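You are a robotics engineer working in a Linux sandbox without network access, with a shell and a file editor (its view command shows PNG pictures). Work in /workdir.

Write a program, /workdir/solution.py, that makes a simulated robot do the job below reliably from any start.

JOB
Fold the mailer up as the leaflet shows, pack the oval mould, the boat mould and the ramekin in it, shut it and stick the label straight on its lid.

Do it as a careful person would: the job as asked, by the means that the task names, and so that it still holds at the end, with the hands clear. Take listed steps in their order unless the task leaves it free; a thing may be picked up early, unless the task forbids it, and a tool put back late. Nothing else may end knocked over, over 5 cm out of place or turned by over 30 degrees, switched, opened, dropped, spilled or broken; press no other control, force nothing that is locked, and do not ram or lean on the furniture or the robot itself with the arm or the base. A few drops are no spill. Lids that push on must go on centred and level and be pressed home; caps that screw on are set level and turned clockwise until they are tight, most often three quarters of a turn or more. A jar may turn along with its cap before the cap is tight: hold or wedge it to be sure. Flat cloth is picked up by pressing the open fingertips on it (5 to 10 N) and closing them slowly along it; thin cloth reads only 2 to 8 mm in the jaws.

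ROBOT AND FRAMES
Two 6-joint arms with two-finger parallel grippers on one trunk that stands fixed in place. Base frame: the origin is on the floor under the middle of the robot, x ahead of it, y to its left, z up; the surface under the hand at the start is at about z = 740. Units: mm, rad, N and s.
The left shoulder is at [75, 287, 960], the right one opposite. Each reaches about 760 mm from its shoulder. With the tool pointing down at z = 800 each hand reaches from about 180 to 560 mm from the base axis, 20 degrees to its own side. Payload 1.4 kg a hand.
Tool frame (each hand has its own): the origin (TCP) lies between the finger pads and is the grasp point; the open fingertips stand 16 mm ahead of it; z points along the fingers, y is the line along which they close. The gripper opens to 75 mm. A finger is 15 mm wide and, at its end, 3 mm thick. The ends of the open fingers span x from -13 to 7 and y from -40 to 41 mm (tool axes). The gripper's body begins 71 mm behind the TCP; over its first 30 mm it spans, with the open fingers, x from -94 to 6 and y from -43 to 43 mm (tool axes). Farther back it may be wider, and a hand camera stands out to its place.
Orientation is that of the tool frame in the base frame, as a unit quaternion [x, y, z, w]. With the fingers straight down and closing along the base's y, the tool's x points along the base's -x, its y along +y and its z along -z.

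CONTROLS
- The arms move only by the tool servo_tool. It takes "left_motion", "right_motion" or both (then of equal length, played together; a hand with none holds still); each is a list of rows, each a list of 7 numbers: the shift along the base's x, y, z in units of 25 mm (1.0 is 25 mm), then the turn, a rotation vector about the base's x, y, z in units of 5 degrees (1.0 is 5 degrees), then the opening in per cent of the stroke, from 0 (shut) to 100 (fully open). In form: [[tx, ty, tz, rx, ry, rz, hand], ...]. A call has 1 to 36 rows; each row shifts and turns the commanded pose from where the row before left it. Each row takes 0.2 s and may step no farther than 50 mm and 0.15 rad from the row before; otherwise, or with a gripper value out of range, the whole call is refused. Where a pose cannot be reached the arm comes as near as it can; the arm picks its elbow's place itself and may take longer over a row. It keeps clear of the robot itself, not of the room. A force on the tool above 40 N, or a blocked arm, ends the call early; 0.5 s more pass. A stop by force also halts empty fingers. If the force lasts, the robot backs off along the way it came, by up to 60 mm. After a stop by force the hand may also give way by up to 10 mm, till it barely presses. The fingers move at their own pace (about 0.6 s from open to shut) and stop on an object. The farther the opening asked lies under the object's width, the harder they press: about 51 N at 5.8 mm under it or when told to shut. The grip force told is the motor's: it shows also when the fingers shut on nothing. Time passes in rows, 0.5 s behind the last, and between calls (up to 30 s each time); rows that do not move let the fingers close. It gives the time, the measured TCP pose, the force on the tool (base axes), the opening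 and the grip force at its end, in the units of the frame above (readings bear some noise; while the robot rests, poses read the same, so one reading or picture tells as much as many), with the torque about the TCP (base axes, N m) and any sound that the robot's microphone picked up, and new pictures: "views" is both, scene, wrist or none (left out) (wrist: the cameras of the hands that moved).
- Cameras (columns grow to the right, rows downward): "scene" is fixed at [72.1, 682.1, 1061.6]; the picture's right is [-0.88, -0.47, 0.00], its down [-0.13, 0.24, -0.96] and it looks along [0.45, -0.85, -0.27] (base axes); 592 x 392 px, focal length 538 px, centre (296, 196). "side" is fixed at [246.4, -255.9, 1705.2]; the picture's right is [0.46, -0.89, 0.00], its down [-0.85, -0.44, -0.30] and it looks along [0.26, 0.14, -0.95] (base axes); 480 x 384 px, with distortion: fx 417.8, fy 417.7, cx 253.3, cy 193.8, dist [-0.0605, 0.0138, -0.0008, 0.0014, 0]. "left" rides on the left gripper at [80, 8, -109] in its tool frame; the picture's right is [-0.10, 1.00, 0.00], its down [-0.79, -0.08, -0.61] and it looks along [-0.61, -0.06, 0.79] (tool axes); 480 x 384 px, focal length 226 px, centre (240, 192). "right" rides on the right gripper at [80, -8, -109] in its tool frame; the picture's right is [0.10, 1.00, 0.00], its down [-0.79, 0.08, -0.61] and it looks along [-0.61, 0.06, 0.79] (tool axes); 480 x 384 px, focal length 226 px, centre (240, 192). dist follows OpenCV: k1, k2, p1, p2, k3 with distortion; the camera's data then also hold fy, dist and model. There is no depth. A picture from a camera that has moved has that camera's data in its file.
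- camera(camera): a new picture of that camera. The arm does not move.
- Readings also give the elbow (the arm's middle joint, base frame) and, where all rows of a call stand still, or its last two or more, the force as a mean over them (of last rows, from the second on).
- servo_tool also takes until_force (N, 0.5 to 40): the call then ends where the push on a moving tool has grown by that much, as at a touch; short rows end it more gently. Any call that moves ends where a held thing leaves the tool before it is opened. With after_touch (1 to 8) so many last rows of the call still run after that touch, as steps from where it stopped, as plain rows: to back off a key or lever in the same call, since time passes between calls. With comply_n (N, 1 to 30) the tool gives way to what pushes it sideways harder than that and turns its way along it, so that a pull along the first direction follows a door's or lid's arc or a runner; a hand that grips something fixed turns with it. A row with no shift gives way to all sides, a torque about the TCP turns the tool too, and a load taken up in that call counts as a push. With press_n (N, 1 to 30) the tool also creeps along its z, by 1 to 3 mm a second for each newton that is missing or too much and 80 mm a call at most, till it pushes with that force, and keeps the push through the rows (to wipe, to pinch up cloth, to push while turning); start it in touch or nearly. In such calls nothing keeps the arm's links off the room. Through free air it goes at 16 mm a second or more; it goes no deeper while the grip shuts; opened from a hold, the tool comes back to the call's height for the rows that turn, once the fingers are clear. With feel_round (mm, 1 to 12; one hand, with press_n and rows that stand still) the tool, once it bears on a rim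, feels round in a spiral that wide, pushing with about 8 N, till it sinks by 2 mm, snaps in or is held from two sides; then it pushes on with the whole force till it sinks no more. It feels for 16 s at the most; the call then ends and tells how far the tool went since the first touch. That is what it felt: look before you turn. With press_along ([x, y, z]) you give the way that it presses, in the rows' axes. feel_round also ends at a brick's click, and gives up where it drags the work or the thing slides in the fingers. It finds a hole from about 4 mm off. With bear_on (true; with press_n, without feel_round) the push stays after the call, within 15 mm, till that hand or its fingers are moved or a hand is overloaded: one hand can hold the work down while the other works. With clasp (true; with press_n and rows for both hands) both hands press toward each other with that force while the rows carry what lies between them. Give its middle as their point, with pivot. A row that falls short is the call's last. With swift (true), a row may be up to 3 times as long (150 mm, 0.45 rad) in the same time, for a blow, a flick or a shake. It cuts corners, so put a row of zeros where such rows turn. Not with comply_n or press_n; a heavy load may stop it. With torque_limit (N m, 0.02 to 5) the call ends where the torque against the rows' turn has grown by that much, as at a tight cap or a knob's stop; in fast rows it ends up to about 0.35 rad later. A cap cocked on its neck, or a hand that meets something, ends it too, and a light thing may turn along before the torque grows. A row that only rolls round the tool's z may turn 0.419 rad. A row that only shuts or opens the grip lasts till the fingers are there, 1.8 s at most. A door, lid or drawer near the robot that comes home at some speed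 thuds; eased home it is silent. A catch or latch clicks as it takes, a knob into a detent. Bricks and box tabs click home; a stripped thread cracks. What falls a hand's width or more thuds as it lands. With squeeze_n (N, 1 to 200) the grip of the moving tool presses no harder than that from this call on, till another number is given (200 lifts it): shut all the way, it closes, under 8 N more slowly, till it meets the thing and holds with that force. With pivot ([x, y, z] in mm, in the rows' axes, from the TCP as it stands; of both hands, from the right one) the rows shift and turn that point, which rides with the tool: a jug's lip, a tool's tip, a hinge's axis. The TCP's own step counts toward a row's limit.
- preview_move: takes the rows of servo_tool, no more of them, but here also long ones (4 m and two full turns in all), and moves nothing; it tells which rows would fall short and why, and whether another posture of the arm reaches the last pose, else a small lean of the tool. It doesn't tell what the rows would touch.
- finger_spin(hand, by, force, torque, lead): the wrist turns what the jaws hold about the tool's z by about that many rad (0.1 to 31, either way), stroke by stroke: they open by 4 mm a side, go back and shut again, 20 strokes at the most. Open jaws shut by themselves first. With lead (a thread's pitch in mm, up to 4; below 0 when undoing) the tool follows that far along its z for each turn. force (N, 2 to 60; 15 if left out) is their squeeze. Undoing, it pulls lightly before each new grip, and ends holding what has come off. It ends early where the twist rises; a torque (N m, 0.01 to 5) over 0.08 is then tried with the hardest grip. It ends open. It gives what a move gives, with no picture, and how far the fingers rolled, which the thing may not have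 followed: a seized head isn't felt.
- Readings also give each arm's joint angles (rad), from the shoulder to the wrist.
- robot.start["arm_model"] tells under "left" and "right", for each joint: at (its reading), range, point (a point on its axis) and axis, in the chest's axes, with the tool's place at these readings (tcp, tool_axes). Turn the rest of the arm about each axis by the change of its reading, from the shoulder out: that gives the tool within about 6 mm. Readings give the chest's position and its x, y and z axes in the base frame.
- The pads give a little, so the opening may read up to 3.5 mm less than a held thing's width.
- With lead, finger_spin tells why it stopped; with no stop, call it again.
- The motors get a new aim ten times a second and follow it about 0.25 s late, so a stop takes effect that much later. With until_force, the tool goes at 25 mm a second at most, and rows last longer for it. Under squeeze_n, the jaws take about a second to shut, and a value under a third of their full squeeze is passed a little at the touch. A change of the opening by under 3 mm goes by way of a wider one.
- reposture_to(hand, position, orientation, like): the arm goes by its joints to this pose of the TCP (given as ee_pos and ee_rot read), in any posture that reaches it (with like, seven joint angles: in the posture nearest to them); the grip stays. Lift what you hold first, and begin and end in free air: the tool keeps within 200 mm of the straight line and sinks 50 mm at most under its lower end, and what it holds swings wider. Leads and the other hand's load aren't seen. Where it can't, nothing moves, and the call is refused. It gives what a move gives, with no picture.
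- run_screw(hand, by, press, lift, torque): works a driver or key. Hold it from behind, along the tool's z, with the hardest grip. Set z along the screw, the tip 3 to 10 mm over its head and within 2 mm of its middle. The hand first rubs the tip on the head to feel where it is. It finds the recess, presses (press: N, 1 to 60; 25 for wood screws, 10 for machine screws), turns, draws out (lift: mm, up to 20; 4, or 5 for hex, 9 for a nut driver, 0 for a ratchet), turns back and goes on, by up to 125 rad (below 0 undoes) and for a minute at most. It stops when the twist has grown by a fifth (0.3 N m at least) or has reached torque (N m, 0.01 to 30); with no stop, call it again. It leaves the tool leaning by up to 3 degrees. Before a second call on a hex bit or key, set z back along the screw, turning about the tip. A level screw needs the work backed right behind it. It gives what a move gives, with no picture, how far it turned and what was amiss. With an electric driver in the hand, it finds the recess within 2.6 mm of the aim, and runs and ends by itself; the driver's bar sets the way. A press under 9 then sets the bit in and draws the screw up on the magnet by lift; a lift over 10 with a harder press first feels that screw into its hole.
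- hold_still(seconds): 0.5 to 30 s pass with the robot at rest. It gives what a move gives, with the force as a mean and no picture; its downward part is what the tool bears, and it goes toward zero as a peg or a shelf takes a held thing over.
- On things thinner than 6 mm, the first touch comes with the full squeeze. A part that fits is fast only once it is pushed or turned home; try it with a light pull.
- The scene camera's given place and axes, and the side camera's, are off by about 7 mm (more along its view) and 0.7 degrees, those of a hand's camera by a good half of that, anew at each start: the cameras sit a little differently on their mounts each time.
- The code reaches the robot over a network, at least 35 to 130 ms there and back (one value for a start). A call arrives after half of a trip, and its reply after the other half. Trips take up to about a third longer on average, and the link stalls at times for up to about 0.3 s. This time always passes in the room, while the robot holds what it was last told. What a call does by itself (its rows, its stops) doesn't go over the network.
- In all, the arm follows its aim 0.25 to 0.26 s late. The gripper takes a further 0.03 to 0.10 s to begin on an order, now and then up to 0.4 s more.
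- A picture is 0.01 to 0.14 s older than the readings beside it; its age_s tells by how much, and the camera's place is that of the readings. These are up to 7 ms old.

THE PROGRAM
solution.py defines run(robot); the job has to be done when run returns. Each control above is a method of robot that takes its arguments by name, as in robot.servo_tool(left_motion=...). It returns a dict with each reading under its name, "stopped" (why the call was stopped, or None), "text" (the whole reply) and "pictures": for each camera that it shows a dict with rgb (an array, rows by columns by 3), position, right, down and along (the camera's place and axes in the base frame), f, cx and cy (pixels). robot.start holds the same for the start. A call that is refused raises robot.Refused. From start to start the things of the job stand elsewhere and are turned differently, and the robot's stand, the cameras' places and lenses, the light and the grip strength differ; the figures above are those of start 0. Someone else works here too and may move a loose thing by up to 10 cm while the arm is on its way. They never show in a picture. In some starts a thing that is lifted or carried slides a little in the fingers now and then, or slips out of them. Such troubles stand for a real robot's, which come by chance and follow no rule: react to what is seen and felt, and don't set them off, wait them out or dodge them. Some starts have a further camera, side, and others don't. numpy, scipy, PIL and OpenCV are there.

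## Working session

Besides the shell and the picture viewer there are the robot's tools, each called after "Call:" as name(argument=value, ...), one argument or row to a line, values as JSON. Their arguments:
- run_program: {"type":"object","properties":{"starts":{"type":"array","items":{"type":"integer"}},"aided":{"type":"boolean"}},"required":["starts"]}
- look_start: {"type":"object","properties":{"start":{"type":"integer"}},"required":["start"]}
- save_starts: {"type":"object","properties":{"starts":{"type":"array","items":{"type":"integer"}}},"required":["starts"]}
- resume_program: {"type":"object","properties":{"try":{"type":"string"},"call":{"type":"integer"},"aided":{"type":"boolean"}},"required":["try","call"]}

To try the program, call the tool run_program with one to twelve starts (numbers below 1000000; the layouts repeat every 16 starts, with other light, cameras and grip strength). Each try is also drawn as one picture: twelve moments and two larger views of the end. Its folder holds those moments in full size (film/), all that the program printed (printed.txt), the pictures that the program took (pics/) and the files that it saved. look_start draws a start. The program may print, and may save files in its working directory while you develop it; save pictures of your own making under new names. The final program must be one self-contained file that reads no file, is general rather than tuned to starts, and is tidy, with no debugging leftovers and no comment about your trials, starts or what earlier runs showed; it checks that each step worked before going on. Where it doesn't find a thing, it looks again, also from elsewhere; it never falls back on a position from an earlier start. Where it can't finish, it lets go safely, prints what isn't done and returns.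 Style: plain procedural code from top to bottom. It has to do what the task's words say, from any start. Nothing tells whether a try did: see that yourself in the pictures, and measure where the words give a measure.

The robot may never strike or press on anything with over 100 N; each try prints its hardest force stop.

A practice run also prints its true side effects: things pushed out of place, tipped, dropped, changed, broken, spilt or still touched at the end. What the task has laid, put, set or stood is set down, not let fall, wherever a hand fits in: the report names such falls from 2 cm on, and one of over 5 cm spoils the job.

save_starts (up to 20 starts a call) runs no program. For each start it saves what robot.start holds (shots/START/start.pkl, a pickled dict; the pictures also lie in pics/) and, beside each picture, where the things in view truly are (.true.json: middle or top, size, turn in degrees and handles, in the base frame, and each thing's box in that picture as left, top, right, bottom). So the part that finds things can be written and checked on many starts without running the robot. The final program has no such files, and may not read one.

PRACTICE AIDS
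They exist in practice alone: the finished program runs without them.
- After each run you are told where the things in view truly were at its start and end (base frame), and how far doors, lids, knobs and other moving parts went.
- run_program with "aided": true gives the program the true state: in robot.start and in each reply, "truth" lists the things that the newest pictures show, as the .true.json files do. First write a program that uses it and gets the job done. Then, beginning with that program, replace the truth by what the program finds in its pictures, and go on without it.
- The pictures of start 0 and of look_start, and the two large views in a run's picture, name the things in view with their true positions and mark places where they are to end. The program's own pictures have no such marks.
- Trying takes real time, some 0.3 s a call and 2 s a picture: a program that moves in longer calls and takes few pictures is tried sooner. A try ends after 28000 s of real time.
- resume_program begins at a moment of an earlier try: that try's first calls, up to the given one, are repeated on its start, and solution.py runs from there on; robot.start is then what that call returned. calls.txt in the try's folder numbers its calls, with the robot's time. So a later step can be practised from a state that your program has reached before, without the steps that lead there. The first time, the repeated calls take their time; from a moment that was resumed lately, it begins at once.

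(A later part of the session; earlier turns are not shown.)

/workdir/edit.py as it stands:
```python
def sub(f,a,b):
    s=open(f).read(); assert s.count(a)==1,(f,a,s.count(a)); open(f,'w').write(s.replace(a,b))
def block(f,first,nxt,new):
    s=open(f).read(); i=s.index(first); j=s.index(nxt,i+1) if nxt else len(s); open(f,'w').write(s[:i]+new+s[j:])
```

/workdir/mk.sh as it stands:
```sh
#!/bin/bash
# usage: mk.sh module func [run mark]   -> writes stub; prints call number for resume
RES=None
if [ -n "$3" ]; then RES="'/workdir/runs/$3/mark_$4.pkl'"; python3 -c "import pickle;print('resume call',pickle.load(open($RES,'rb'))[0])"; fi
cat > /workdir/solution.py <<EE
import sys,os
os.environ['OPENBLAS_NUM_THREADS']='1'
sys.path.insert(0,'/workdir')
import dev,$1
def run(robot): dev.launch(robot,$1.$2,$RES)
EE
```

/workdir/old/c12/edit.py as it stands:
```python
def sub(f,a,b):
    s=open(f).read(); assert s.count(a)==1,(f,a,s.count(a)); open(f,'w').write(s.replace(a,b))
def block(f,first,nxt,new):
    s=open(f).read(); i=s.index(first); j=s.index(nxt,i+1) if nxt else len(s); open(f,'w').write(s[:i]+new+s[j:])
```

```bash
cd /workdir && ./mk.sh job run && python3 -c "import job" && cat texts.py build.py
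```

```text
HEAD='''"""Fold a cardboard mailer, pack two moulds and a ramekin in it, shut it and label it.

The hand cameras first calibrate both arms against the flat blank; all else is found in their pictures as well.
Units are mm, N and degrees (joint angles: rad). Poses are 4 x 4 matrices. The box's frame has its origin in the
middle of the base, X from the front wall to the back wall, Y to the left and Z up.
"""
from contextlib import suppress

import cv2
import numpy as np
from scipy.ndimage import map_coordinates
from scipy.spatial.transform import Rotation as Rot
'''
SECTIONS=dict(
 kin="Poses and the arms' kinematics",
 core="Moving the soft arms: a track is a list of (pose, opening, load), and the commands run ahead of it by what friction and load take",
 vis="The mailer's shape, and how it looks to a hand camera",
 cal="Taking pictures, and calibrating the arms against the flat blank",
 find="Finding the table, the moulds and the label",
 room="Keeping the arms clear of what stands about",
 ops="Moves in the box's frame. A key is [back, out, spin, X, Y, Z, opening, FX, FY, FZ]: the wrist's lean, the fingertip's place, the opening and the push, with Y toward the hand's own side. A side of 1 or -1 means the tip of the outer or inner finger, 0 the middle between them",
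 seen="Watching the box",
 steps="Folding the walls, the ears and the sides",
 lid="Folding the lid's wings and flap, and shutting the lid",
 pack="Packing the moulds",
 begin="Getting ready: finding the things and straightening the blank",
 pre="The first bend of the front wall",
 label="The label",
 job="The job")
RENAME=dict(rotv='rotation',logr='rotation_vector',jac='jacobian',six='read_joints',readpose='read_pose',cs='cos_sin',mv='offset',bv='from_box',proj='project',kpose='key_pose',
 frontkey='front_key',lidkey='lid_key',backkey='back_key',earkey='ear_key',sidekey='side_key',overkey='over_key',tuckkey='tuck_key',wingkey='wing_key',twistkey='twist_key',rearkey='rear_key',roofkey='roof_key',
 rubkey='rub_key',liftkey='lift_key',heldkey='held_key',lidpt='lid_point',flappt='flap_point',L='LEFT',R='RIGHT',KP='STIFFNESS',BAND='FRICTION',PLAY='BACKLASH',LO='JOINT_MIN',HI='JOINT_MAX',Q0='JOINT_HOME',
 FOC='FOCUS',CEN='CENTRE',SAMP='OUTLINE',IDX='PANEL',POLY='SHAPES',NAMES='PANEL_NAMES',_half='side_panels',build='all_panels',samples='outline_points',fk='forward',ik='backward',take='take_reading',
 spot='panel_spot',spy='seek_mould',path='key_track',load='loaded',free='unloaded',tool='tool_pose',line='straight',best='best_ways')
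NOTES=dict(S='what is known of the arms and the scene',KP='N m per rad',BAND='how far each joint stays behind its command, backward and forward',FLEX='bend of the links per N m',
 LAG='rows by which the wrist joints trail the others',TIP="the shut fingers' end, in the tool frame",TABLE="the table's height",THICK="the card's thickness",
 PANELS='name: (parent, point on its crease, axis of the crease, outline on the flat blank, edges that are creases)',SAMP='panel, x, y, outward normal, lies on a crease',MASKS='each panel, 1 mm a pixel',
 FOC='of the hand cameras, in pixels',MOUNT="the cameras' nominal poses in the tool frames",FINGER="a finger's outline in the tool frame",MOULDS='half length, half width, height',CELL='of the map of the table',
 VIEW='looks at the box',OUT='stands by',HOLD='pins a side panel to the table',GRIP='pinches the front wall',LID='pinches the upright lid',TOP='pinches the upright lid above its wings',STRIP='bears on top of a side wall',
 SEATS='the hand that packs it, X and Y of its place in the box, and the slants at which it can be set down there',SLANTS='(lean back, which side of the rim, degrees along the rim)',PINCH='opening for a pinch on a rim',
 LOOKOUTS='a hand and the place on the table at which it looks',PIN='pins the back wall to the table',HELD="the pinched label's pose in the tool frame",ABOVE='looks at the lid')
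DOCS=dict(
 rotv='the matrix of a rotation vector',logr='the rotation vector of a matrix',pose='a pose from a rotation and a position',inv='the inverse of a pose',
 fk="the tool's pose, and a point on each joint's axis and its direction",jac="the tool's motion per joint",ik='the joint angles near q that come closest to a pose, and the error that is left',
 six='the readings of the six joints that move',readpose="the tool's pose as the motors read it",sag='how far the links bend under their weight',begin="set up both arms' state from the first reading",
 joints="the arm's true joint angles",true_pose="the tool's true pose",at='points given in the frame T',tip='where a point of the tool truly is',
 tool='a tool pose with its point pt at p, tilted from straight down toward the bearing az',shifted='a pose moved by d',raised='a pose moved up by z',turned='a turn about the vertical',
 line='poses that lead a point of the tool straight from one pose to another',commands='joint commands that make the arm follow a track in spite of friction and load, and which joints move',
 take='note the joints and the sounds of a reply',number_after='the number that follows a word in a reply',track='a track straight through some poses',miss='how far the fingertip is from its aim',
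 settle='correct the hands till they are where they should be',go='move one hand straight through some poses',
 _half='the panels that come in pairs, as on the left side',build="all the mailer's panels",frames="each panel's pose in the box's frame, for these angles of the creases",samples="points along all the panels' edges",
 proj='the pixels of points in the camera C',rays='the directions of pixels of the camera C',hand_hulls='convex pieces of the gripper at the opening w',draw_hulls='fill the images of convex pieces in a mask',
 edge_points='where the outline falls in a picture, which of its points show, and which of them against more card',find_edges='how far along n from each pixel u the steepest fall of f lies, and how steep it is',
 cardness='a picture in which card is bright and the table dark',solve='gauss-Newton steps that make f(x) small',nudge='a pose turned and shifted a little in its own frame',planar='a pose on the table',heading="a pose's turn about the vertical",
 arm_hulls="convex pieces of an arm's hand and forearm",view_of="a hand's picture with its camera's pose and a mask over the robot",look='take a picture with a hand once it has come to rest',
 chroma='red less green and green less blue, as shares of the brightness, and that brightness',fit_mount="a camera's pose on its hand, from the outline of the open fingers",blank_distance="a map of the signed distance from the flat blank's outline",
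 blank_gap='how far points lie outside the flat blank',on_plane='where the rays of pixels meet a level plane',rough_fit="how well the blank's outline can be laid on these pixels, and the camera's pose over the blank for that",
 match_edges='pair points of the outline with the edges near them in the picture',edge_gaps='how many pixels the paired points lie off their edges',fine_fit="the camera's exact pose over the blank, the edges that fit and their share",
 rest="a hand's pose out of the way",measure_blank="note the camera's pose over the blank in a view; tells whether the blank was found",flatten='a pose laid flat on the table',
 calibrate="look at the blank from many sides, and find from that where it lies and how the joints' readings and the cameras are off",
 mean_over='the mean of an image under a shape, at every place',tinted='add to a view how grey, green and light its pixels are',from_above='an image of a view, laid on the map at the height z',on_grid="a map's values at points",
 label_outline="points along the label's edges, and their normals",fit_label="match the label's outline to a picture, from the pose B on; None if less than the share least of it fits",
 box_gap='signed distance of points from a cuboid',arms_gap="the arm's distance from the other arm's balls, less a margin",margin='the least room that the arm has in these poses',between='joint angles in even steps',travel='move a hand to a pose through free air',
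 bv="a vector of the box's frame in the base frame",where="a point of the tool in the box's frame",key='a key from its parts',mv='a key with its place and opening changed',free='a key without its push',load='a key with the push F',
 kpose='the pose, opening and load of a key',path='a track from where the hand is through some keys',run_keys='move a hand through some keys',cs='cosine and sine of an angle',press='set the fingertips on a place and keep pressing there',
 at_box="where a fingertip is, in the terms of a key",yielding='how far a point of the hand gives way along n, in mm per N',ramp='a value that runs linearly between given ones',jaw='open or shut the fingers alone; gives their opening and force',
 brownness='a picture in which card is bright, and white and grey things are not',silhouette='the pixels that the box covers',
 frontkey='the fingertip behind the front wall that stands at the angle t, pushing with N',lidkey='the finger behind the tuck flap while back wall and lid stand at the angle t',backkey='the fingertip on the back wall or lid, r from the back crease, at the angle b',
 on_card='tells whether the fingers hold one layer of card',grip_front='pinch the front wall',ungrip='let go of the front wall',earkey='the fingertip behind a back (sg 1) or front (sg -1) ear that stands at the angle e',
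 grip_lid='pinch the lid and bear down on it, which keeps the back wall upright',ungrip_lid='let go of the lid',anchor='note the pose at which a hand holds the box',carry='slide the box that the hand holds to the pose B',
 sidekey='the fingertip under a side panel that stands at the angle a',overkey='the fingertip that tips the inner wall over the upright outer wall, by b',tuckkey='one finger takes the inner wall down by b from level, while the other backs the outer wall',
 beside='a key beside the box',roll_side='stand the outer wall up, roll the inner wall in and latch it',tuck='swing the inner wall down, then pinch it at openings about its thickness till its tab clicks into the slot',
 seat='press the top of a side wall down, so that its tab is home',fold_walls='stand the front and the back wall up',fold_ear='fold one ear in, pushing harder each time till it stays',
 fold_ears='fold the four ears in, while the other hand holds the wall or the lid',fold_side='fold one side wall, while the other hand holds the front wall',fold_sides='fold both side walls',
 wingkey='the fingertip behind a wing of the lid at the angle w; the other finger comes to back the lid',bend_wing='bend a wing flat against the lid, so that it springs back to square',grip_top='pinch the lid above its wings',ungrip_top='let go of the top of the lid',
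 flappt='a point rho along the tuck flap and off behind it, the lid being tipped by lam and the flap bent by f',twistkey='the fingers that pinch the tuck flap',twist_flap='pinch the tuck flap and bend it forward by turning the hand',
 rearkey='the finger behind the lid, which pushes with n on the lid and with N through the flap',roofkey='one finger on the lid and the other on the flap, which they bend to f between them',let_strip='lift the hand off the side wall',
 fold_wings="fold both of the lid's wings in",shut_lid='bend the tuck flap and shut the lid, while the left hand holds the box down',
 swept='how far points lie outside the blank in all these poses',best='the few best of some ways to take a mould',release='open the fingers and rise',seat_pose="a mould's pose as it is set down in the box",pack_one='find one mould and pack it, if need be after setting it down the right way round',pack_moulds='pack the three things',
 blend='a pose on the table between two others',see_blank='measure where the blank lies',straighten='bring the blank to its first place, with its front wall toward the robot',prepare='calibrate the arms, find the things and make room',
 heldkey='the fingers on the front wall while the base stands at the angle t',seek_label='look for the label on its feeder',stick_label='take the label and stick it on the lid',let_go='put a held mould back, and take the fingers off the box',withdraw='bring both hands to rest, clear of everything',run='do the job step by step, and stop safely where a step cannot be done')
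import ast,io,tokenize,heapq,textwrap,re,sys
from texts import HEAD,SECTIONS,DOCS,NOTES,RENAME
WIDTH=120
DEV={'P','print','mark','snap','audit','tell','keep','gauge','log'}
def called(n): return isinstance(n,ast.Expr) and isinstance(n.value,ast.Call) and isinstance(n.value.func,ast.Name) and n.value.func.id
class Strip(ast.NodeTransformer):
    def visit_Expr(s,n): return None if called(n) in DEV else s.generic_visit(n)
    def visit_Import(s,n): return None
    visit_ImportFrom=visit_Import
    def visit_Assign(s,n):
        t=n.targets[0]
        if isinstance(t,ast.Name) and t.id=='log': return None
        s.generic_visit(n)
        if isinstance(t,ast.Name) and isinstance(n.value,ast.Lambda):
            return ast.FunctionDef(t.id,n.value.args,[ast.Return(n.value.body)],[],None,None,[],lineno=0)
        return n
    def visit_Call(s,n):
        n.keywords=[k for k in n.keywords if k.arg!='log']
        if isinstance(n.func,ast.Name) and n.func.id=='report': n.func.id='print'
        return s.generic_visit(n)
    def visit_If(s,n):
        s.generic_visit(n)
        if not n.body: assert not n.orelse,ast.dump(n); return None
        return n
    def visit_For(s,n):
        s.generic_visit(n); return n if n.body else None
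    def visit_FunctionDef(s,n):
        if n.name in DEV|{'report'}: return None
        if n.args.args and n.args.args[-1].arg=='log': n.args.args.pop(); n.args.defaults.pop()
        return s.generic_visit(n)
def defined(n): return [n.name] if isinstance(n,ast.FunctionDef) else [x.id for t in n.targets for x in ast.walk(t) if isinstance(x,ast.Name)]
def local(n):
    return {x.id for x in ast.walk(n) if isinstance(x,ast.Name) and isinstance(x.ctx,ast.Store)}|{x.arg for x in ast.walk(n) if isinstance(x,ast.arg)}|{x.name for x in ast.walk(n) if isinstance(x,ast.FunctionDef) and x is not n} if isinstance(n,ast.FunctionDef) else set()
def used(n): return {x.id for x in ast.walk(n) if isinstance(x,ast.Name) and isinstance(x.ctx,ast.Load)}-local(n)
class Un(ast._Unparser):
    def bare(s,n):
        if isinstance(n,ast.Tuple) and len(n.elts)>1: s.items_view(s.traverse,n.elts)
        else: s.traverse(n)
    def visit_Return(s,n):
        s.fill('return')
        if n.value: s.write(' '); s.bare(n.value)
    def visit_Assign(s,n):
        s.fill()
        for t in n.targets: s.bare(t); s.write(' = ')
        s.bare(n.value)
    def visit_Call(s,n):
        if len(n.args)==1 and not n.keywords and isinstance(n.args[0],ast.GeneratorExp): s.set_precedence(ast._Precedence.ATOM,n.func); s.traverse(n.func); s.traverse(n.args[0])
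        else: super().visit_Call(n)
    def visit_BoolOp(s,n):
        op=s.boolops[n.op.__class__.__name__]; prec=s.boolop_precedence[op]
        def one(v): s.set_precedence(ast._Precedence.NOT,v); s.traverse(v)
        with s.require_parens(prec,n): s.interleave(lambda:s.write(f' {op} '),one,n.values)
def pieces(text):
    """(text, cost of a break before it) with the spaces kept"""
    toks=[t for t in tokenize.generate_tokens(io.StringIO(text).readline) if t.string.strip()]; out=[]; fs=0
    for k,t in enumerate(toks):
        gap=k and t.start[1]>toks[k-1].end[1]; prev=toks[k-1].string if k else ''; cost=None
        if gap and not fs:
            cost=0 if prev==',' else {'for':-3,'if':1,'else':1,'and':1,'or':0,'+':4,'-':5,'&':3,'|':3,'*':9,'/':9,'@':9,'<':8,'>':8,'in':14}.get(t.string)
            if t.string in'+-*' and not(toks[k+1].start[1]>t.end[1]) and prev!=',': cost=None
            if prev==',' and k>1 and any(x.string in('for','lambda') for x in toks[max(0,k-4):k]): cost=40
        fs+=(t.type==tokenize.FSTRING_START)-(t.type==tokenize.FSTRING_END)
        out.append((text[toks[k-1].end[1] if k else 0:t.end[1]],cost,t.string if t.type==tokenize.OP and not fs else ''))
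    return out
def search(text,ind):
    ps=pieces(text); heap=[(0,0,ind,(),' '*ind)]; seen=set()
    while heap:
        c,k,col,stack,out=heapq.heappop(heap)
        if k==len(ps): return c,out
        if (k,col,stack) in seen: continue
        seen.add((k,col,stack)); s,cost,op=ps[k]; ways=[(c,col+len(s),out+s)]
        if cost is not None and stack: s=s.lstrip(); ways.append((c+100+cost+12*len(stack)+(WIDTH-col)/20+stack[-1]/10,stack[-1]+len(s),out+'\n'+' '*stack[-1]+s))
        for c2,col2,out2 in ways:
            if col2<=WIDTH: heapq.heappush(heap,(c2,k+1,col2,stack+(col2,) if op and op in'([{' else stack[:-1] if op and op in')]}' else stack,out2))
    return 1e9,None
def wrap(line):
    if len(line)<=WIDTH: return line
    text=line.lstrip(); ind=len(line)-len(text); tries=[search(text,ind)]
    m=re.match(r'(return |if |elif |[^=(]+ [-+|&]?= )(.*?)(:?)$',text)
    if m: c,o=search(f'{m[1]}({m[2]}){m[3]}',ind); tries.append((c+8,o))
    c,o=min(tries,key=lambda t:t[0])
    if o is None: print('LONG',line); return line
    return o
def doc(text,ind):
    text=text[0].upper()+text[1:]+('' if text.endswith('.') else '.')
    if len(text)+ind+6<=WIDTH: return [' '*ind+'"""'+text+'"""']
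    return textwrap.wrap('"""'+text,WIDTH-3,initial_indent=' '*ind,subsequent_indent=' '*ind)+[' '*ind+'"""']
mods={}
for m in SECTIONS:
    src=''.join(l for l in open(m+'.py') if not l.rstrip().endswith('#dev'))
    mods[m]=Strip().visit(ast.parse(src)).body
top={name:n for b in mods.values() for n in b for name in defined(n)}; need={'run'}; todo=['run']
while todo:
    for name in used(top[todo.pop()])-need:
        if name in top: need.add(name); todo.append(name)
        elif name not in dir(__builtins__)+['np','cv2','Rot','map_coordinates','suppress']: print('UNDEFINED',name)
out=[HEAD.rstrip()]
for m,body in mods.items():
    out+=['','','# '+'-'*(WIDTH-2),*['# '+l for l in textwrap.wrap(SECTIONS[m],WIDTH-2)],'# '+'-'*(WIDTH-2)]; last=None
    for n in body:
        names=defined(n)
        if not need&set(names): print('dropped',names,end=' '); continue
        loc=local(n); isf=isinstance(n,ast.FunctionDef); allnames={x.id for x in ast.walk(n) if isinstance(x,ast.Name)}|loc
        loads={x.id for x in ast.walk(n) if isinstance(x,ast.Name) and isinstance(x.ctx,ast.Load)}
        if isf and loc-loads-{'_'}: print('\nunused in',n.name,loc-loads-{'_'})
        def new(x):
            y=(x[:-1] if x in('A_','P_') else x) if x in loc else RENAME.get(x,x)
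            assert y==x or y not in loc and (y not in allnames or y in RENAME),(names,x,y)
            return y
        for x in ast.walk(n):
            if isinstance(x,ast.Name): x.id=new(x.id)
            elif isinstance(x,ast.arg): x.arg=new(x.arg)
        text=None
        if isf:
            text=ast.get_docstring(n)
            if text: n.body.pop(0)
            text=DOCS.get(n.name,text); n.name=RENAME.get(n.name,n.name)
            if not text: print('\nno doc',names,end=' ')
        raw=[l for l in Un().visit(ast.fix_missing_locations(n)).split('\n')]; lines=[]; depth=[]
        for l in raw:
            ind=len(l)-len(l.lstrip())
            if l and depth and ind<=depth[-1]: depth.pop(); lines+=[''] if lines[-1] else []
            if l.lstrip().startswith('def ') and ind: depth.append(ind)
            lines.append(wrap(l))
        if text: lines[1:1]=doc(text,4)
        if not isf and names[0] in NOTES:
            note=NOTES[names[0]]
            if len(lines)==1 and '\n' not in lines[0] and len(lines[0])+len(note)+4<=WIDTH: lines[0]+='  # '+note
            else: lines=['# '+l for l in textwrap.wrap(note,WIDTH-2)]+lines
        out+=['']*(1 if last is None and not isf else 2 if isf or last else 0)+lines; last=isf
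src='\n'.join(out)+'\n'; compile(src,'final','exec'); open('final.py','w').write(src); print('\nlines',src.count('\n'))
```

```bash
cd /workdir && cat > /tmp/e.py <<'E'
from edit import sub
sub('texts.py',"""HELD="the pinched label's pose in the tool frame",""","OVER='stands by above the upright lid',")
sub('texts.py',"heldkey='the fingers on","unpin='lift the right hand off the back wall',label_place=\"the label's pose on the shut lid\",arc=\"the pinch on the label's near end while its far end lies on the lid, a degrees below\",heldkey='the fingers on")
E
PYTHONPATH=. python3 /tmp/e.py; python3 build.py
```

```text
UNDEFINED trouble
UNDEFINED x
UNDEFINED y
UNDEFINED z
UNDEFINED poly
UNDEFINED n
UNDEFINED back
UNDEFINED side
UNDEFINED along
UNDEFINED n
UNDEFINED i
dropped ['campose'] dropped ['rob'] dropped ['A'] dropped ['true_box'] dropped ['angles'] dropped ['sync'] dropped ['trace'] dropped ['W'] dropped ['thing'] 
lines 2809
```

Call:
run_program(
  starts=[80,81,82,83,84,85,86,87,88,89,90,91],
  aided=true,
)

```text
start 80: the program ran to its end; ended at 1213 s after 710 calls; force stops 0; side effects: none; picture: runs/110_start80/film.png
truly, at the start (base frame, mm): mailer middle [385.0, -49.0, 741.0], turned -116.0 degrees; oval mould middle [408.0, -349.0, 749.0], turned 83.0 degrees; mailer inside top [389.0, -50.0, 743.0], turned -116.0 degrees; boat mould middle [366.0, 231.0, 748.0], turned 139.0 degrees; ramekin middle [589.0, 131.0, 751.0], turned 111.0 degrees; label middle [522.0, -366.0, 815.0], turned -82.0 degrees; mailer front wall middle [313.0, -13.0, 741.0], turned to 0.0 degrees (shut 90.0, open 0.0); mailer left front ear middle [362.0, 83.0, 741.0], turned to -0.0 degrees (shut 90.0, open 0.0); mailer right outer wall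 middle [333.0, -154.0, 741.0], turned to -0.0 degrees (shut 90.0, open 0.0); mailer right wall top middle [319.0, -183.0, 741.0], turned to -0.0 degrees (shut 90.0, open 0.0); mailer right front ear middle [267.0, -110.0, 741.0], turned to -0.0 degrees (shut 90.0, open 0.0); mailer right inner wall middle [305.0, -211.0, 741.0], turned to -0.0 degrees (shut 90.0, open 0.0); mailer right back ear middle [408.0, -180.0, 741.0], turned to 0.0 degrees (shut 90.0, open 0.0); mailer left outer wall middle [438.0, 57.0, 741.0], turned to -0.0 degrees (shut 90.0, open 0.0); mailer left wall top middle [452.0, 86.0, 741.0], turned to -0.0 degrees (shut 90.0, open 0.0); mailer back wall middle [457.0, -85.0, 741.0], turned to -0.0 degrees (shut 90.0, open 0.0)
truly, at the end (base frame, mm): mailer middle [381.0, 0.0, 741.0], turned -91.0 degrees; oval mould middle [377.0, 45.0, 752.0], turned 97.0 degrees; mailer inside top [385.0, 0.0, 743.0], turned -91.0 degrees; boat mould middle [378.0, -44.0, 751.0], turned 72.0 degrees; ramekin middle [396.0, -6.0, 754.0], turned -69.0 degrees; label middle [381.0, -20.0, 800.0], turned -91.0 degrees; mailer right wall top middle [380.0, -85.0, 799.0], turned to 93.1 degrees (shut 90.0, open 0.0); mailer left wall top middle [382.0, 85.0, 799.0], turned to 93.7 degrees (shut 90.0, open 0.0); mailer right front ear middle [348.0, -85.0, 771.0], turned to 89.4 degrees (shut 90.0, open 0.0); mailer left front ear middle [350.0, 86.0, 771.0], turned to 89.4 degrees (shut 90.0, open 0.0); mailer right outer wall middle [380.0, -89.0, 771.0], turned to 89.5 degrees (shut 90.0, open 0.0); plain silver cup middle [318.0, 350.0, 753.0], turned -128.0 degrees; mailer left outer wall middle [382.0, 89.0, 771.0], turned to 89.5 degrees (shut 90.0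, open 0.0); mailer right lid wing middle [381.0, -76.0, 776.0], turned to 91.7 degrees (shut 90.0, open 0.0); mailer right inner wall middle [380.0, -81.0, 771.0], turned to 86.2 degrees (shut 90.0, open 0.0); mailer left lid wing middle [383.0, 77.0, 776.0], turned to 91.1 degrees (shut 90.0, open 0.0)
truly, parts that move: mailer front wall turns from 90 (shut) to 0 (open) degrees: 0 at the start, 0 to 161.6 on the way, 84.6 at the end; mailer left front ear turns from 90 (shut) to 0 (open) degrees: -0 at the start, -78.9 to 164.6 on the way, 89.4 at the end; mailer right outer wall turns from 90 (shut) to 0 (open) degrees: -0 at the start, -0 to 90.4 on the way, 89.5 at the end; mailer right wall top turns from 90 (shut) to 0 (open) degrees: -0 at the start, -0 to 98.9 on the way, 93.1 at the end; mailer right front ear turns from 90 (shut) to 0 (open) degrees: -0 at the start, -78.9 to 164.8 on the way, 89.4 at the end; mailer right inner wall turns from 90 (shut) to 0 (open) degrees: -0 at the start, -0.1 to 108.4 on the way, 86.2 at the end; mailer right back ear turns from 90 (shut) to 0 (open) degrees: 0 at the start, -75.5 to 172 on the way, 89.5 at the end; mailer left outer wall turns from 90 (shut) to 0 (open) degrees: -0 at the start, -0.2 to 90.5 on the way, 89.5 at the end

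start 81: the program ran to its end; ended at 1250 s after 720 calls; force stops 0; side effects: none; picture: runs/110_start81/film.png
truly, at the start (base frame, mm): mailer middle [446.0, -3.0, 741.0], turned -92.0 degrees; oval mould middle [504.0, -376.0, 749.0], turned -16.0 degrees; mailer inside top [450.0, -3.0, 743.0], turned -92.0 degrees; boat mould middle [445.0, 265.0, 748.0], turned 95.0 degrees; ramekin middle [641.0, 185.0, 751.0], turned 122.0 degrees; label middle [591.0, -348.0, 815.0], turned -102.0 degrees; mailer right front ear middle [364.0, -108.0, 741.0], turned to -0.0 degrees (shut 90.0, open 0.0); mailer right wall top middle [442.0, -153.0, 741.0], turned to -0.0 degrees (shut 90.0, open 0.0); mailer right outer wall middle [443.0, -120.0, 741.0], turned to -0.0 degrees (shut 90.0, open 0.0); mailer right inner wall middle [441.0, -184.0, 741.0], turned to -0.0 degrees (shut 90.0, open 0.0); mailer front wall middle [366.0, 0.0, 741.0], turned to 0.0 degrees (shut 90.0, open 0.0); mailer right back ear middle [522.0, -113.0, 741.0], turned to 0.0 degrees (shut 90.0, open 0.0); mailer left front ear middle [371.0, 107.0, 741.0], turned to -0.0 degrees (shut 90.0, open 0.0); mailer back wall middle [527.0, -6.0, 741.0], turned to -0.0 degrees (shut 90.0, open 0.0); mailer left outer wall middle [450.0, 115.0, 741.0], turned to -0.0 degrees (shut 90.0, open 0.0); mailer left wall top middle [451.0, 147.0, 741.0], turned to -0.0 degrees (shut 90.0, open 0.0)
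truly, at the end (base frame, mm): mailer middle [392.0, 6.0, 741.0], turned -88.0 degrees; oval mould middle [386.0, 52.0, 752.0], turned 100.0 degrees; mailer inside top [396.0, 6.0, 743.0], turned -88.0 degrees; boat mould middle [391.0, -42.0, 751.0], turned 76.0 degrees; ramekin middle [406.0, 0.0, 754.0], turned 13.0 degrees; label middle [394.0, -14.0, 800.0], turned -88.0 degrees; mailer right wall top middle [395.0, -79.0, 800.0], turned to 88.6 degrees (shut 90.0, open 0.0); mailer right front ear middle [363.0, -80.0, 771.0], turned to 89.4 degrees (shut 90.0, open 0.0); mailer right outer wall middle [395.0, -82.0, 771.0], turned to 89.5 degrees (shut 90.0, open 0.0); mailer right inner wall middle [395.0, -75.0, 771.0], turned to 90.6 degrees (shut 90.0, open 0.0); mailer right lid wing middle [396.0, -70.0, 776.0], turned to 92.1 degrees (shut 90.0, open 0.0); mailer left wall top middle [389.0, 91.0, 799.0], turned to 94.4 degrees (shut 90.0, open 0.0); mailer right back ear middle [423.0, -78.0, 769.0], turned to 89.5 degrees (shut 90.0, open 0.0); mailer left front ear middle [357.0, 90.0, 771.0], turned to 89.4 degrees (shut 90.0, open 0.0); mailer left outer wall middle [389.0, 94.0, 771.0], turned to 89.5 degrees (shut 90.0, open 0.0); plain silver cup middle [418.0, 350.0, 753.0], turned -128.0 degrees
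truly, parts that move: mailer right front ear turns from 90 (shut) to 0 (open) degrees: -0 at the start, -78.9 to 164.5 on the way, 89.4 at the end; mailer right wall top turns from 90 (shut) to 0 (open) degrees: -0 at the start, -0 to 98.4 on the way, 88.6 at the end; mailer right outer wall turns from 90 (shut) to 0 (open) degrees: -0 at the start, -0 to 90.3 on the way, 89.5 at the end; mailer right inner wall turns from 90 (shut) to 0 (open) degrees: -0 at the start, -0 to 108.4 on the way, 90.6 at the end; mailer front wall turns from 90 (shut) to 0 (open) degrees: 0 at the start, 0 to 161.7 on the way, 85 at the end; mailer right back ear turns from 90 (shut) to 0 (open) degrees: 0 at the start, -74.4 to 172 on the way, 89.5 at the end; mailer left front ear turns from 90 (shut) to 0 (open) degrees: -0 at the start, -78.9 to 166.1 on the way, 89.4 at the end; mailer back wall turns from 90 (shut) to 0 (open) degrees: -0 at the start, -0 to 162.2 on the way, 91.3 at the end

start 82: the program ran to its end; ended at 1264 s after 738 calls; force stops 1, the hardest at 40 N; side effects: none; picture: runs/110_start82/film.png
truly, at the start (base frame, mm): mailer middle [351.0, 76.0, 741.0], turned -111.0 degrees; oval mould middle [383.0, -329.0, 749.0], turned -145.0 degrees; mailer inside top [355.0, 75.0, 743.0], turned -111.0 degrees; boat mould middle [555.0, 209.0, 748.0], turned -34.0 degrees; ramekin middle [365.0, 321.0, 751.0], turned 77.0 degrees; label middle [483.0, -357.0, 815.0], turned -72.0 degrees; mailer front wall middle [276.0, 105.0, 741.0], turned to 0.0 degrees (shut 90.0, open 0.0); mailer left front ear middle [315.0, 205.0, 741.0], turned to -0.0 degrees (shut 90.0, open 0.0); mailer left outer wall middle [393.0, 186.0, 741.0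], turned to -0.0 degrees (shut 90.0, open 0.0); mailer left wall top middle [404.0, 216.0, 741.0], turned to -0.0 degrees (shut 90.0, open 0.0); mailer back wall middle [426.0, 48.0, 741.0], turned to -0.0 degrees (shut 90.0, open 0.0); mailer right front ear middle [239.0, 4.0, 741.0], turned to -0.0 degrees (shut 90.0, open 0.0); mailer left back ear middle [463.0, 149.0, 741.0], turned to 0.0 degrees (shut 90.0, open 0.0); mailer left inner wall middle [415.0, 246.0, 741.0], turned to -0.0 degrees (shut 90.0, open 0.0); mailer right outer wall middle [309.0, -34.0, 741.0], turned to -0.0 degrees (shut 90.0, open 0.0); mailer right inner wall middle [287.0, -93.0, 741.0], turned to -0.0 degrees (shut 90.0, open 0.0)
truly, at the end (base frame, mm): mailer middle [396.0, -9.0, 741.0], turned -93.0 degrees; oval mould middle [394.0, 38.0, 752.0], turned -85.0 degrees; mailer inside top [400.0, -9.0, 743.0], turned -93.0 degrees; boat mould middle [389.0, -57.0, 751.0], turned -111.0 degrees; ramekin middle [409.0, -14.0, 754.0], turned -14.0 degrees; label middle [392.0, -27.0, 799.0], turned -92.0 degrees; mailer left wall top middle [400.0, 77.0, 799.0], turned to 93.8 degrees (shut 90.0, open 0.0); mailer right wall top middle [392.0, -94.0, 800.0], turned to 82.0 degrees (shut 90.0, open 0.0); mailer left front ear middle [368.0, 78.0, 771.0], turned to 89.4 degrees (shut 90.0, open 0.0); mailer right front ear middle [361.0, -92.0, 771.0], turned to 89.4 degrees (shut 90.0, open 0.0); mailer left outer wall middle [400.0, 80.0, 771.0], turned to 89.5 degrees (shut 90.0, open 0.0); mailer right outer wall middle [392.0, -97.0, 771.0], turned to 89.6 degrees (shut 90.0, open 0.0); mailer left lid wing middle [401.0, 67.0, 776.0], turned to 92.3 degrees (shut 90.0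, open 0.0); mailer left inner wall middle [400.0, 73.0, 771.0], turned to 85.5 degrees (shut 90.0, open 0.0); mailer right inner wall middle [392.0, -90.0, 772.0], turned to 97.2 degrees (shut 90.0, open 0.0); mailer left back ear middle [428.0, 75.0, 769.0], turned to 89.5 degrees (shut 90.0, open 0.0)
truly, parts that move: mailer front wall turns from 90 (shut) to 0 (open) degrees: 0 at the start, 0 to 160.1 on the way, 84.6 at the end; mailer left front ear turns from 90 (shut) to 0 (open) degrees: -0 at the start, -74.5 to 164.3 on the way, 89.4 at the end; mailer left outer wall turns from 90 (shut) to 0 (open) degrees: -0 at the start, -0.2 to 90.5 on the way, 89.5 at the end; mailer left wall top turns from 90 (shut) to 0 (open) degrees: -0 at the start, -0 to 97.1 on the way, 93.8 at the end; mailer back wall turns from 90 (shut) to 0 (open) degrees: -0 at the start, -0 to 162.3 on the way, 91.3 at the end; mailer right front ear turns from 90 (shut) to 0 (open) degrees: -0 at the start, -74.5 to 163.9 on the way, 89.4 at the end; mailer left back ear turns from 90 (shut) to 0 (open) degrees: 0 at the start, -63 to 172 on the way, 89.5 at the end; mailer left inner wall turns from 90 (shut) to 0 (open) degrees: -0 at the start, -0.1 to 108.3 on the way, 85.5 at the end

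start 83: the program ran to its end; ended at 1179 s after 689 calls; force stops 0; side effects: none; picture: runs/110_start83/film.png
truly, at the start (base frame, mm): mailer middle [403.0, -59.0, 741.0], turned -123.0 degrees; oval mould middle [344.0, -502.0, 749.0], turned 21.0 degrees; mailer inside top [406.0, -61.0, 743.0], turned -123.0 degrees; boat mould middle [375.0, 155.0, 748.0], turned -144.0 degrees; ramekin middle [597.0, 59.0, 751.0], turned 32.0 degrees; label middle [503.0, -471.0, 815.0], turned -82.0 degrees; plain silver cup middle [318.0, 400.0, 753.0], turned -154.0 degrees; plain silver cup middle [318.0, 325.0, 753.0], turned -141.0 degrees; plain silver cup middle [318.0, 475.0, 753.0], turned -167.0 degrees; fluted gold cup middle [394.0, 400.0, 753.0], turned -154.0 degrees; mailer right inner wall middle [304.0, -210.0, 741.0], turned to -0.0 degrees (shut 90.0, open 0.0); fluted gold cup middle [394.0, 325.0, 753.0], turned -141.0 degrees; mailer right wall top middle [321.0, -184.0, 741.0], turned to -0.0 degrees (shut 90.0, open 0.0); fluted gold cup middle [394.0, 475.0, 753.0], turned -167.0 degrees; mailer right back ear middle [410.0, -192.0, 741.0], turned to 0.0 degrees (shut 90.0, open 0.0); mailer right outer wall middle [339.0, -157.0, 741.0], turned to -0.0 degrees (shut 90.0, open 0.0)
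truly, at the end (base frame, mm): mailer middle [400.0, -42.0, 741.0], turned -94.0 degrees; oval mould middle [396.0, 2.0, 752.0], turned 94.0 degrees; mailer inside top [404.0, -42.0, 743.0], turned -94.0 degrees; boat mould middle [392.0, -89.0, 751.0], turned -105.0 degrees; ramekin middle [413.0, -52.0, 754.0], turned -95.0 degrees; label middle [397.0, -67.0, 799.0], turned -94.0 degrees; mailer right wall top middle [394.0, -127.0, 800.0], turned to 83.3 degrees (shut 90.0, open 0.0); plain silver cup middle [318.0, 250.0, 753.0], turned -128.0 degrees; mailer right front ear middle [363.0, -125.0, 771.0], turned to 89.4 degrees (shut 90.0, open 0.0); mailer right outer wall middle [394.0, -130.0, 771.0], turned to 89.5 degrees (shut 90.0, open 0.0); fluted gold cup middle [394.0, 250.0, 753.0], turned -128.0 degrees; mailer right lid wing middle [396.0, -118.0, 776.0], turned to 91.5 degrees (shut 90.0, open 0.0); mailer right inner wall middle [395.0, -123.0, 772.0], turned to 95.9 degrees (shut 90.0, open 0.0); mailer right back ear middle [423.0, -129.0, 769.0], turned to 89.5 degrees (shut 90.0, open 0.0); plain silver cup middle [318.0, 325.0, 753.0], turned -141.0 degrees; fluted gold cup middle [394.0, 325.0, 753.0], turned -141.0 degrees
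truly, parts that move: mailer right inner wall turns from 90 (shut) to 0 (open) degrees: -0 at the start, -0.1 to 110.8 on the way, 95.9 at the end; mailer right wall top turns from 90 (shut) to 0 (open) degrees: -0 at the start, -0 to 98.1 on the way, 83.3 at the end; mailer right back ear turns from 90 (shut) to 0 (open) degrees: 0 at the start, -71.1 to 172 on the way, 89.5 at the end; mailer right outer wall turns from 90 (shut) to 0 (open) degrees: -0 at the start, -0 to 90.1 on the way, 89.5 at the end; mailer left front ear turns from 90 (shut) to 0 (open) degrees: -0 at the start, -78.4 to 164.9 on the way, 89.4 at the end; mailer right front ear turns from 90 (shut) to 0 (open) degrees: -0 at the start, -78.4 to 164.6 on the way, 89.4 at the end; mailer front wall turns from 90 (shut) to 0 (open) degrees: 0 at the start, 0 to 161.3 on the way, 85.1 at the end; mailer right lid wing turns from 90 (shut) to 0 (open) degrees: 0 at the start, 0 to 172 on the way, 91.5 at the end

start 84: the program ran to its end; ended at 1324 s after 771 calls; force stops 0; side effects: none; picture: runs/110_start84/film.png
truly, at the start (base frame, mm): mailer middle [435.0, 0.0, 741.0], turned -70.0 degrees; oval mould middle [453.0, -289.0, 749.0], turned 83.0 degrees; mailer inside top [439.0, 2.0, 743.0], turned -70.0 degrees; boat mould middle [370.0, 246.0, 748.0], turned 138.0 degrees; ramekin middle [561.0, 153.0, 754.0], turned -17.0 degrees; label middle [568.0, -385.0, 815.0], turned -93.0 degrees; mailer left front ear middle [324.0, 74.0, 741.0], turned to -0.0 degrees (shut 90.0, open 0.0); mailer left outer wall middle [394.0, 111.0, 741.0], turned to 0.0 degrees (shut 90.0, open 0.0); mailer left wall top middle [383.0, 141.0, 741.0], turned to 0.0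 degrees (shut 90.0, open 0.0); mailer right front ear middle [398.0, -128.0, 741.0], turned to -0.0 degrees (shut 90.0, open 0.0); mailer left inner wall middle [372.0, 170.0, 741.0], turned to 0.0 degrees (shut 90.0, open 0.0); mailer front wall middle [360.0, -27.0, 741.0], turned to -0.0 degrees (shut 90.0, open 0.0); mailer right wall top middle [487.0, -140.0, 741.0], turned to -0.0 degrees (shut 90.0, open 0.0); mailer left back ear middle [472.0, 128.0, 741.0], turned to 0.0 degrees (shut 90.0, open 0.0); mailer right inner wall middle [498.0, -170.0, 741.0], turned to -0.0 degrees (shut 90.0, open 0.0); mailer right outer wall middle [476.0, -110.0, 741.0], turned to -0.0 degrees (shut 90.0, open 0.0)
truly, at the end (base frame, mm): mailer middle [373.0, -4.0, 741.0], turned -87.0 degrees; oval mould middle [364.0, 42.0, 752.0], turned 105.0 degrees; mailer inside top [377.0, -4.0, 743.0], turned -87.0 degrees; boat mould middle [368.0, -55.0, 751.0], turned 77.0 degrees; ramekin middle [386.0, -13.0, 754.0], turned 153.0 degrees; label middle [375.0, -24.0, 799.0], turned -87.0 degrees; mailer right wall top middle [377.0, -89.0, 800.0], turned to 90.3 degrees (shut 90.0, open 0.0); mailer left wall top middle [369.0, 81.0, 799.0], turned to 93.7 degrees (shut 90.0, open 0.0); mailer right front ear middle [346.0, -90.0, 771.0], turned to 89.4 degrees (shut 90.0, open 0.0); mailer right outer wall middle [378.0, -92.0, 771.0], turned to 89.5 degrees (shut 90.0, open 0.0); mailer right lid wing middle [378.0, -80.0, 776.0], turned to 92.0 degrees (shut 90.0, open 0.0); mailer right inner wall middle [377.0, -85.0, 771.0], turned to 89.0 degrees (shut 90.0, open 0.0); plain silver cup middle [368.0, 350.0, 753.0], turned -128.0 degrees; mailer right back ear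 middle [406.0, -88.0, 769.0], turned to 89.5 degrees (shut 90.0, open 0.0); mailer left front ear middle [338.0, 80.0, 771.0], turned to 89.4 degrees (shut 90.0, open 0.0); mailer left outer wall middle [369.0, 84.0, 771.0], turned to 89.5 degrees (shut 90.0, open 0.0)
truly, parts that move: mailer left front ear turns from 90 (shut) to 0 (open) degrees: -0 at the start, -78.8 to 164.2 on the way, 89.4 at the end; mailer left outer wall turns from 90 (shut) to 0 (open) degrees: 0 at the start, -0.2 to 90.5 on the way, 89.5 at the end; mailer left wall top turns from 90 (shut) to 0 (open) degrees: 0 at the start, 0 to 99.1 on the way, 93.7 at the end; mailer right front ear turns from 90 (shut) to 0 (open) degrees: -0 at the start, -78.8 to 164.8 on the way, 89.4 at the end; mailer left inner wall turns from 90 (shut) to 0 (open) degrees: 0 at the start, -0.1 to 109 on the way, 85.5 at the end; mailer front wall turns from 90 (shut) to 0 (open) degrees: -0 at the start, -0 to 161.5 on the way, 85 at the end; mailer right wall top turns from 90 (shut) to 0 (open) degrees: -0 at the start, -0 to 99.1 on the way, 90.3 at the end; mailer left back ear turns from 90 (shut) to 0 (open) degrees: 0 at the start, -36.3 to 172 on the way, 89.5 at the end

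start 85: the program ran to its end; ended at 1211 s after 677 calls; force stops 0; side effects: none; picture: runs/110_start85/film.png
truly, at the start (base frame, mm): mailer middle [389.0, -88.0, 741.0], turned -85.0 degrees; oval mould middle [327.0, -413.0, 749.0], turned -169.0 degrees; mailer inside top [393.0, -88.0, 743.0], turned -85.0 degrees; boat mould middle [542.0, 178.0, 748.0], turned 101.0 degrees; ramekin middle [571.0, 95.0, 751.0], turned 87.0 degrees; label middle [509.0, -400.0, 815.0], turned -118.0 degrees; plain silver cup middle [318.0, 375.0, 753.0], turned -141.0 degrees; plain silver cup middle [318.0, 450.0, 753.0], turned -154.0 degrees; fluted gold cup middle [394.0, 375.0, 753.0], turned -141.0 degrees; fluted gold cup middle [394.0, 450.0, 753.0], turned -154.0 degrees; plain silver cup middle [318.0, 300.0, 753.0], turned -128.0 degrees; plain silver cup middle [318.0, 525.0, 753.0], turned -167.0 degrees; fluted gold cup middle [394.0, 300.0, 753.0], turned -128.0 degrees; fluted gold cup middle [394.0, 525.0, 753.0], turned -167.0 degrees; mailer right front ear middle [319.0, -202.0, 741.0], turned to -0.0 degrees (shut 90.0, open 0.0); fluted gold cup middle [394.0, 600.0, 753.0], turned 180.0 degrees
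truly, at the end (base frame, mm): mailer middle [385.0, -42.0, 741.0], turned -90.0 degrees; oval mould middle [384.0, 5.0, 752.0], turned -81.0 degrees; mailer inside top [389.0, -42.0, 743.0], turned -90.0 degrees; boat mould middle [386.0, -90.0, 751.0], turned 71.0 degrees; ramekin middle [402.0, -48.0, 754.0], turned 23.0 degrees; label middle [382.0, -61.0, 799.0], turned -90.0 degrees; mailer right wall top middle [385.0, -127.0, 800.0], turned to 81.0 degrees (shut 90.0, open 0.0); mailer right front ear middle [353.0, -126.0, 771.0], turned to 89.4 degrees (shut 90.0, open 0.0); mailer right outer wall middle [384.0, -130.0, 771.0], turned to 89.6 degrees (shut 90.0, open 0.0); mailer right lid wing middle [386.0, -118.0, 776.0], turned to 91.9 degrees (shut 90.0, open 0.0); mailer right inner wall middle [385.0, -123.0, 772.0], turned to 98.2 degrees (shut 90.0, open 0.0); plain silver cup middle [318.0, 300.0, 753.0], turned -128.0 degrees; mailer right back ear middle [413.0, -127.0, 769.0], turned to 89.5 degrees (shut 90.0, open 0.0); fluted gold cup middle [394.0, 300.0, 753.0], turned -128.0 degrees; mailer lid middle [385.0, -42.0, 797.0], turned to 91.3 degrees (shut 90.0, open 0.0); plain silver cup middle [318.0, 375.0, 753.0], turned -141.0 degrees
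truly, parts that move: mailer right front ear turns from 90 (shut) to 0 (open) degrees: -0 at the start, -75.5 to 164.4 on the way, 89.4 at the end; mailer left inner wall turns from 90 (shut) to 0 (open) degrees: -0 at the start, -0.1 to 108.6 on the way, 85 at the end; mailer right wall top turns from 90 (shut) to 0 (open) degrees: -0 at the start, -0 to 98.4 on the way, 81 at the end; mailer right outer wall turns from 90 (shut) to 0 (open) degrees: -0 at the start, -0 to 90.1 on the way, 89.6 at the end; mailer right inner wall turns from 90 (shut) to 0 (open) degrees: -0 at the start, -0 to 112.5 on the way, 98.2 at the end; mailer left wall top turns from 90 (shut) to 0 (open) degrees: -0 at the start, -0 to 98.8 on the way, 94.3 at the end; mailer left front ear turns from 90 (shut) to 0 (open) degrees: -0 at the start, -75.5 to 165 on the way, 89.4 at the end; mailer front wall turns from 90 (shut) to 0 (open) degrees: 0 at the start, 0 to 160.5 on the way, 85.4 at the end

start 86: the program ran to its end; ended at 1227 s after 722 calls; force stops 0; side effects: none; picture: runs/110_start86/film.png
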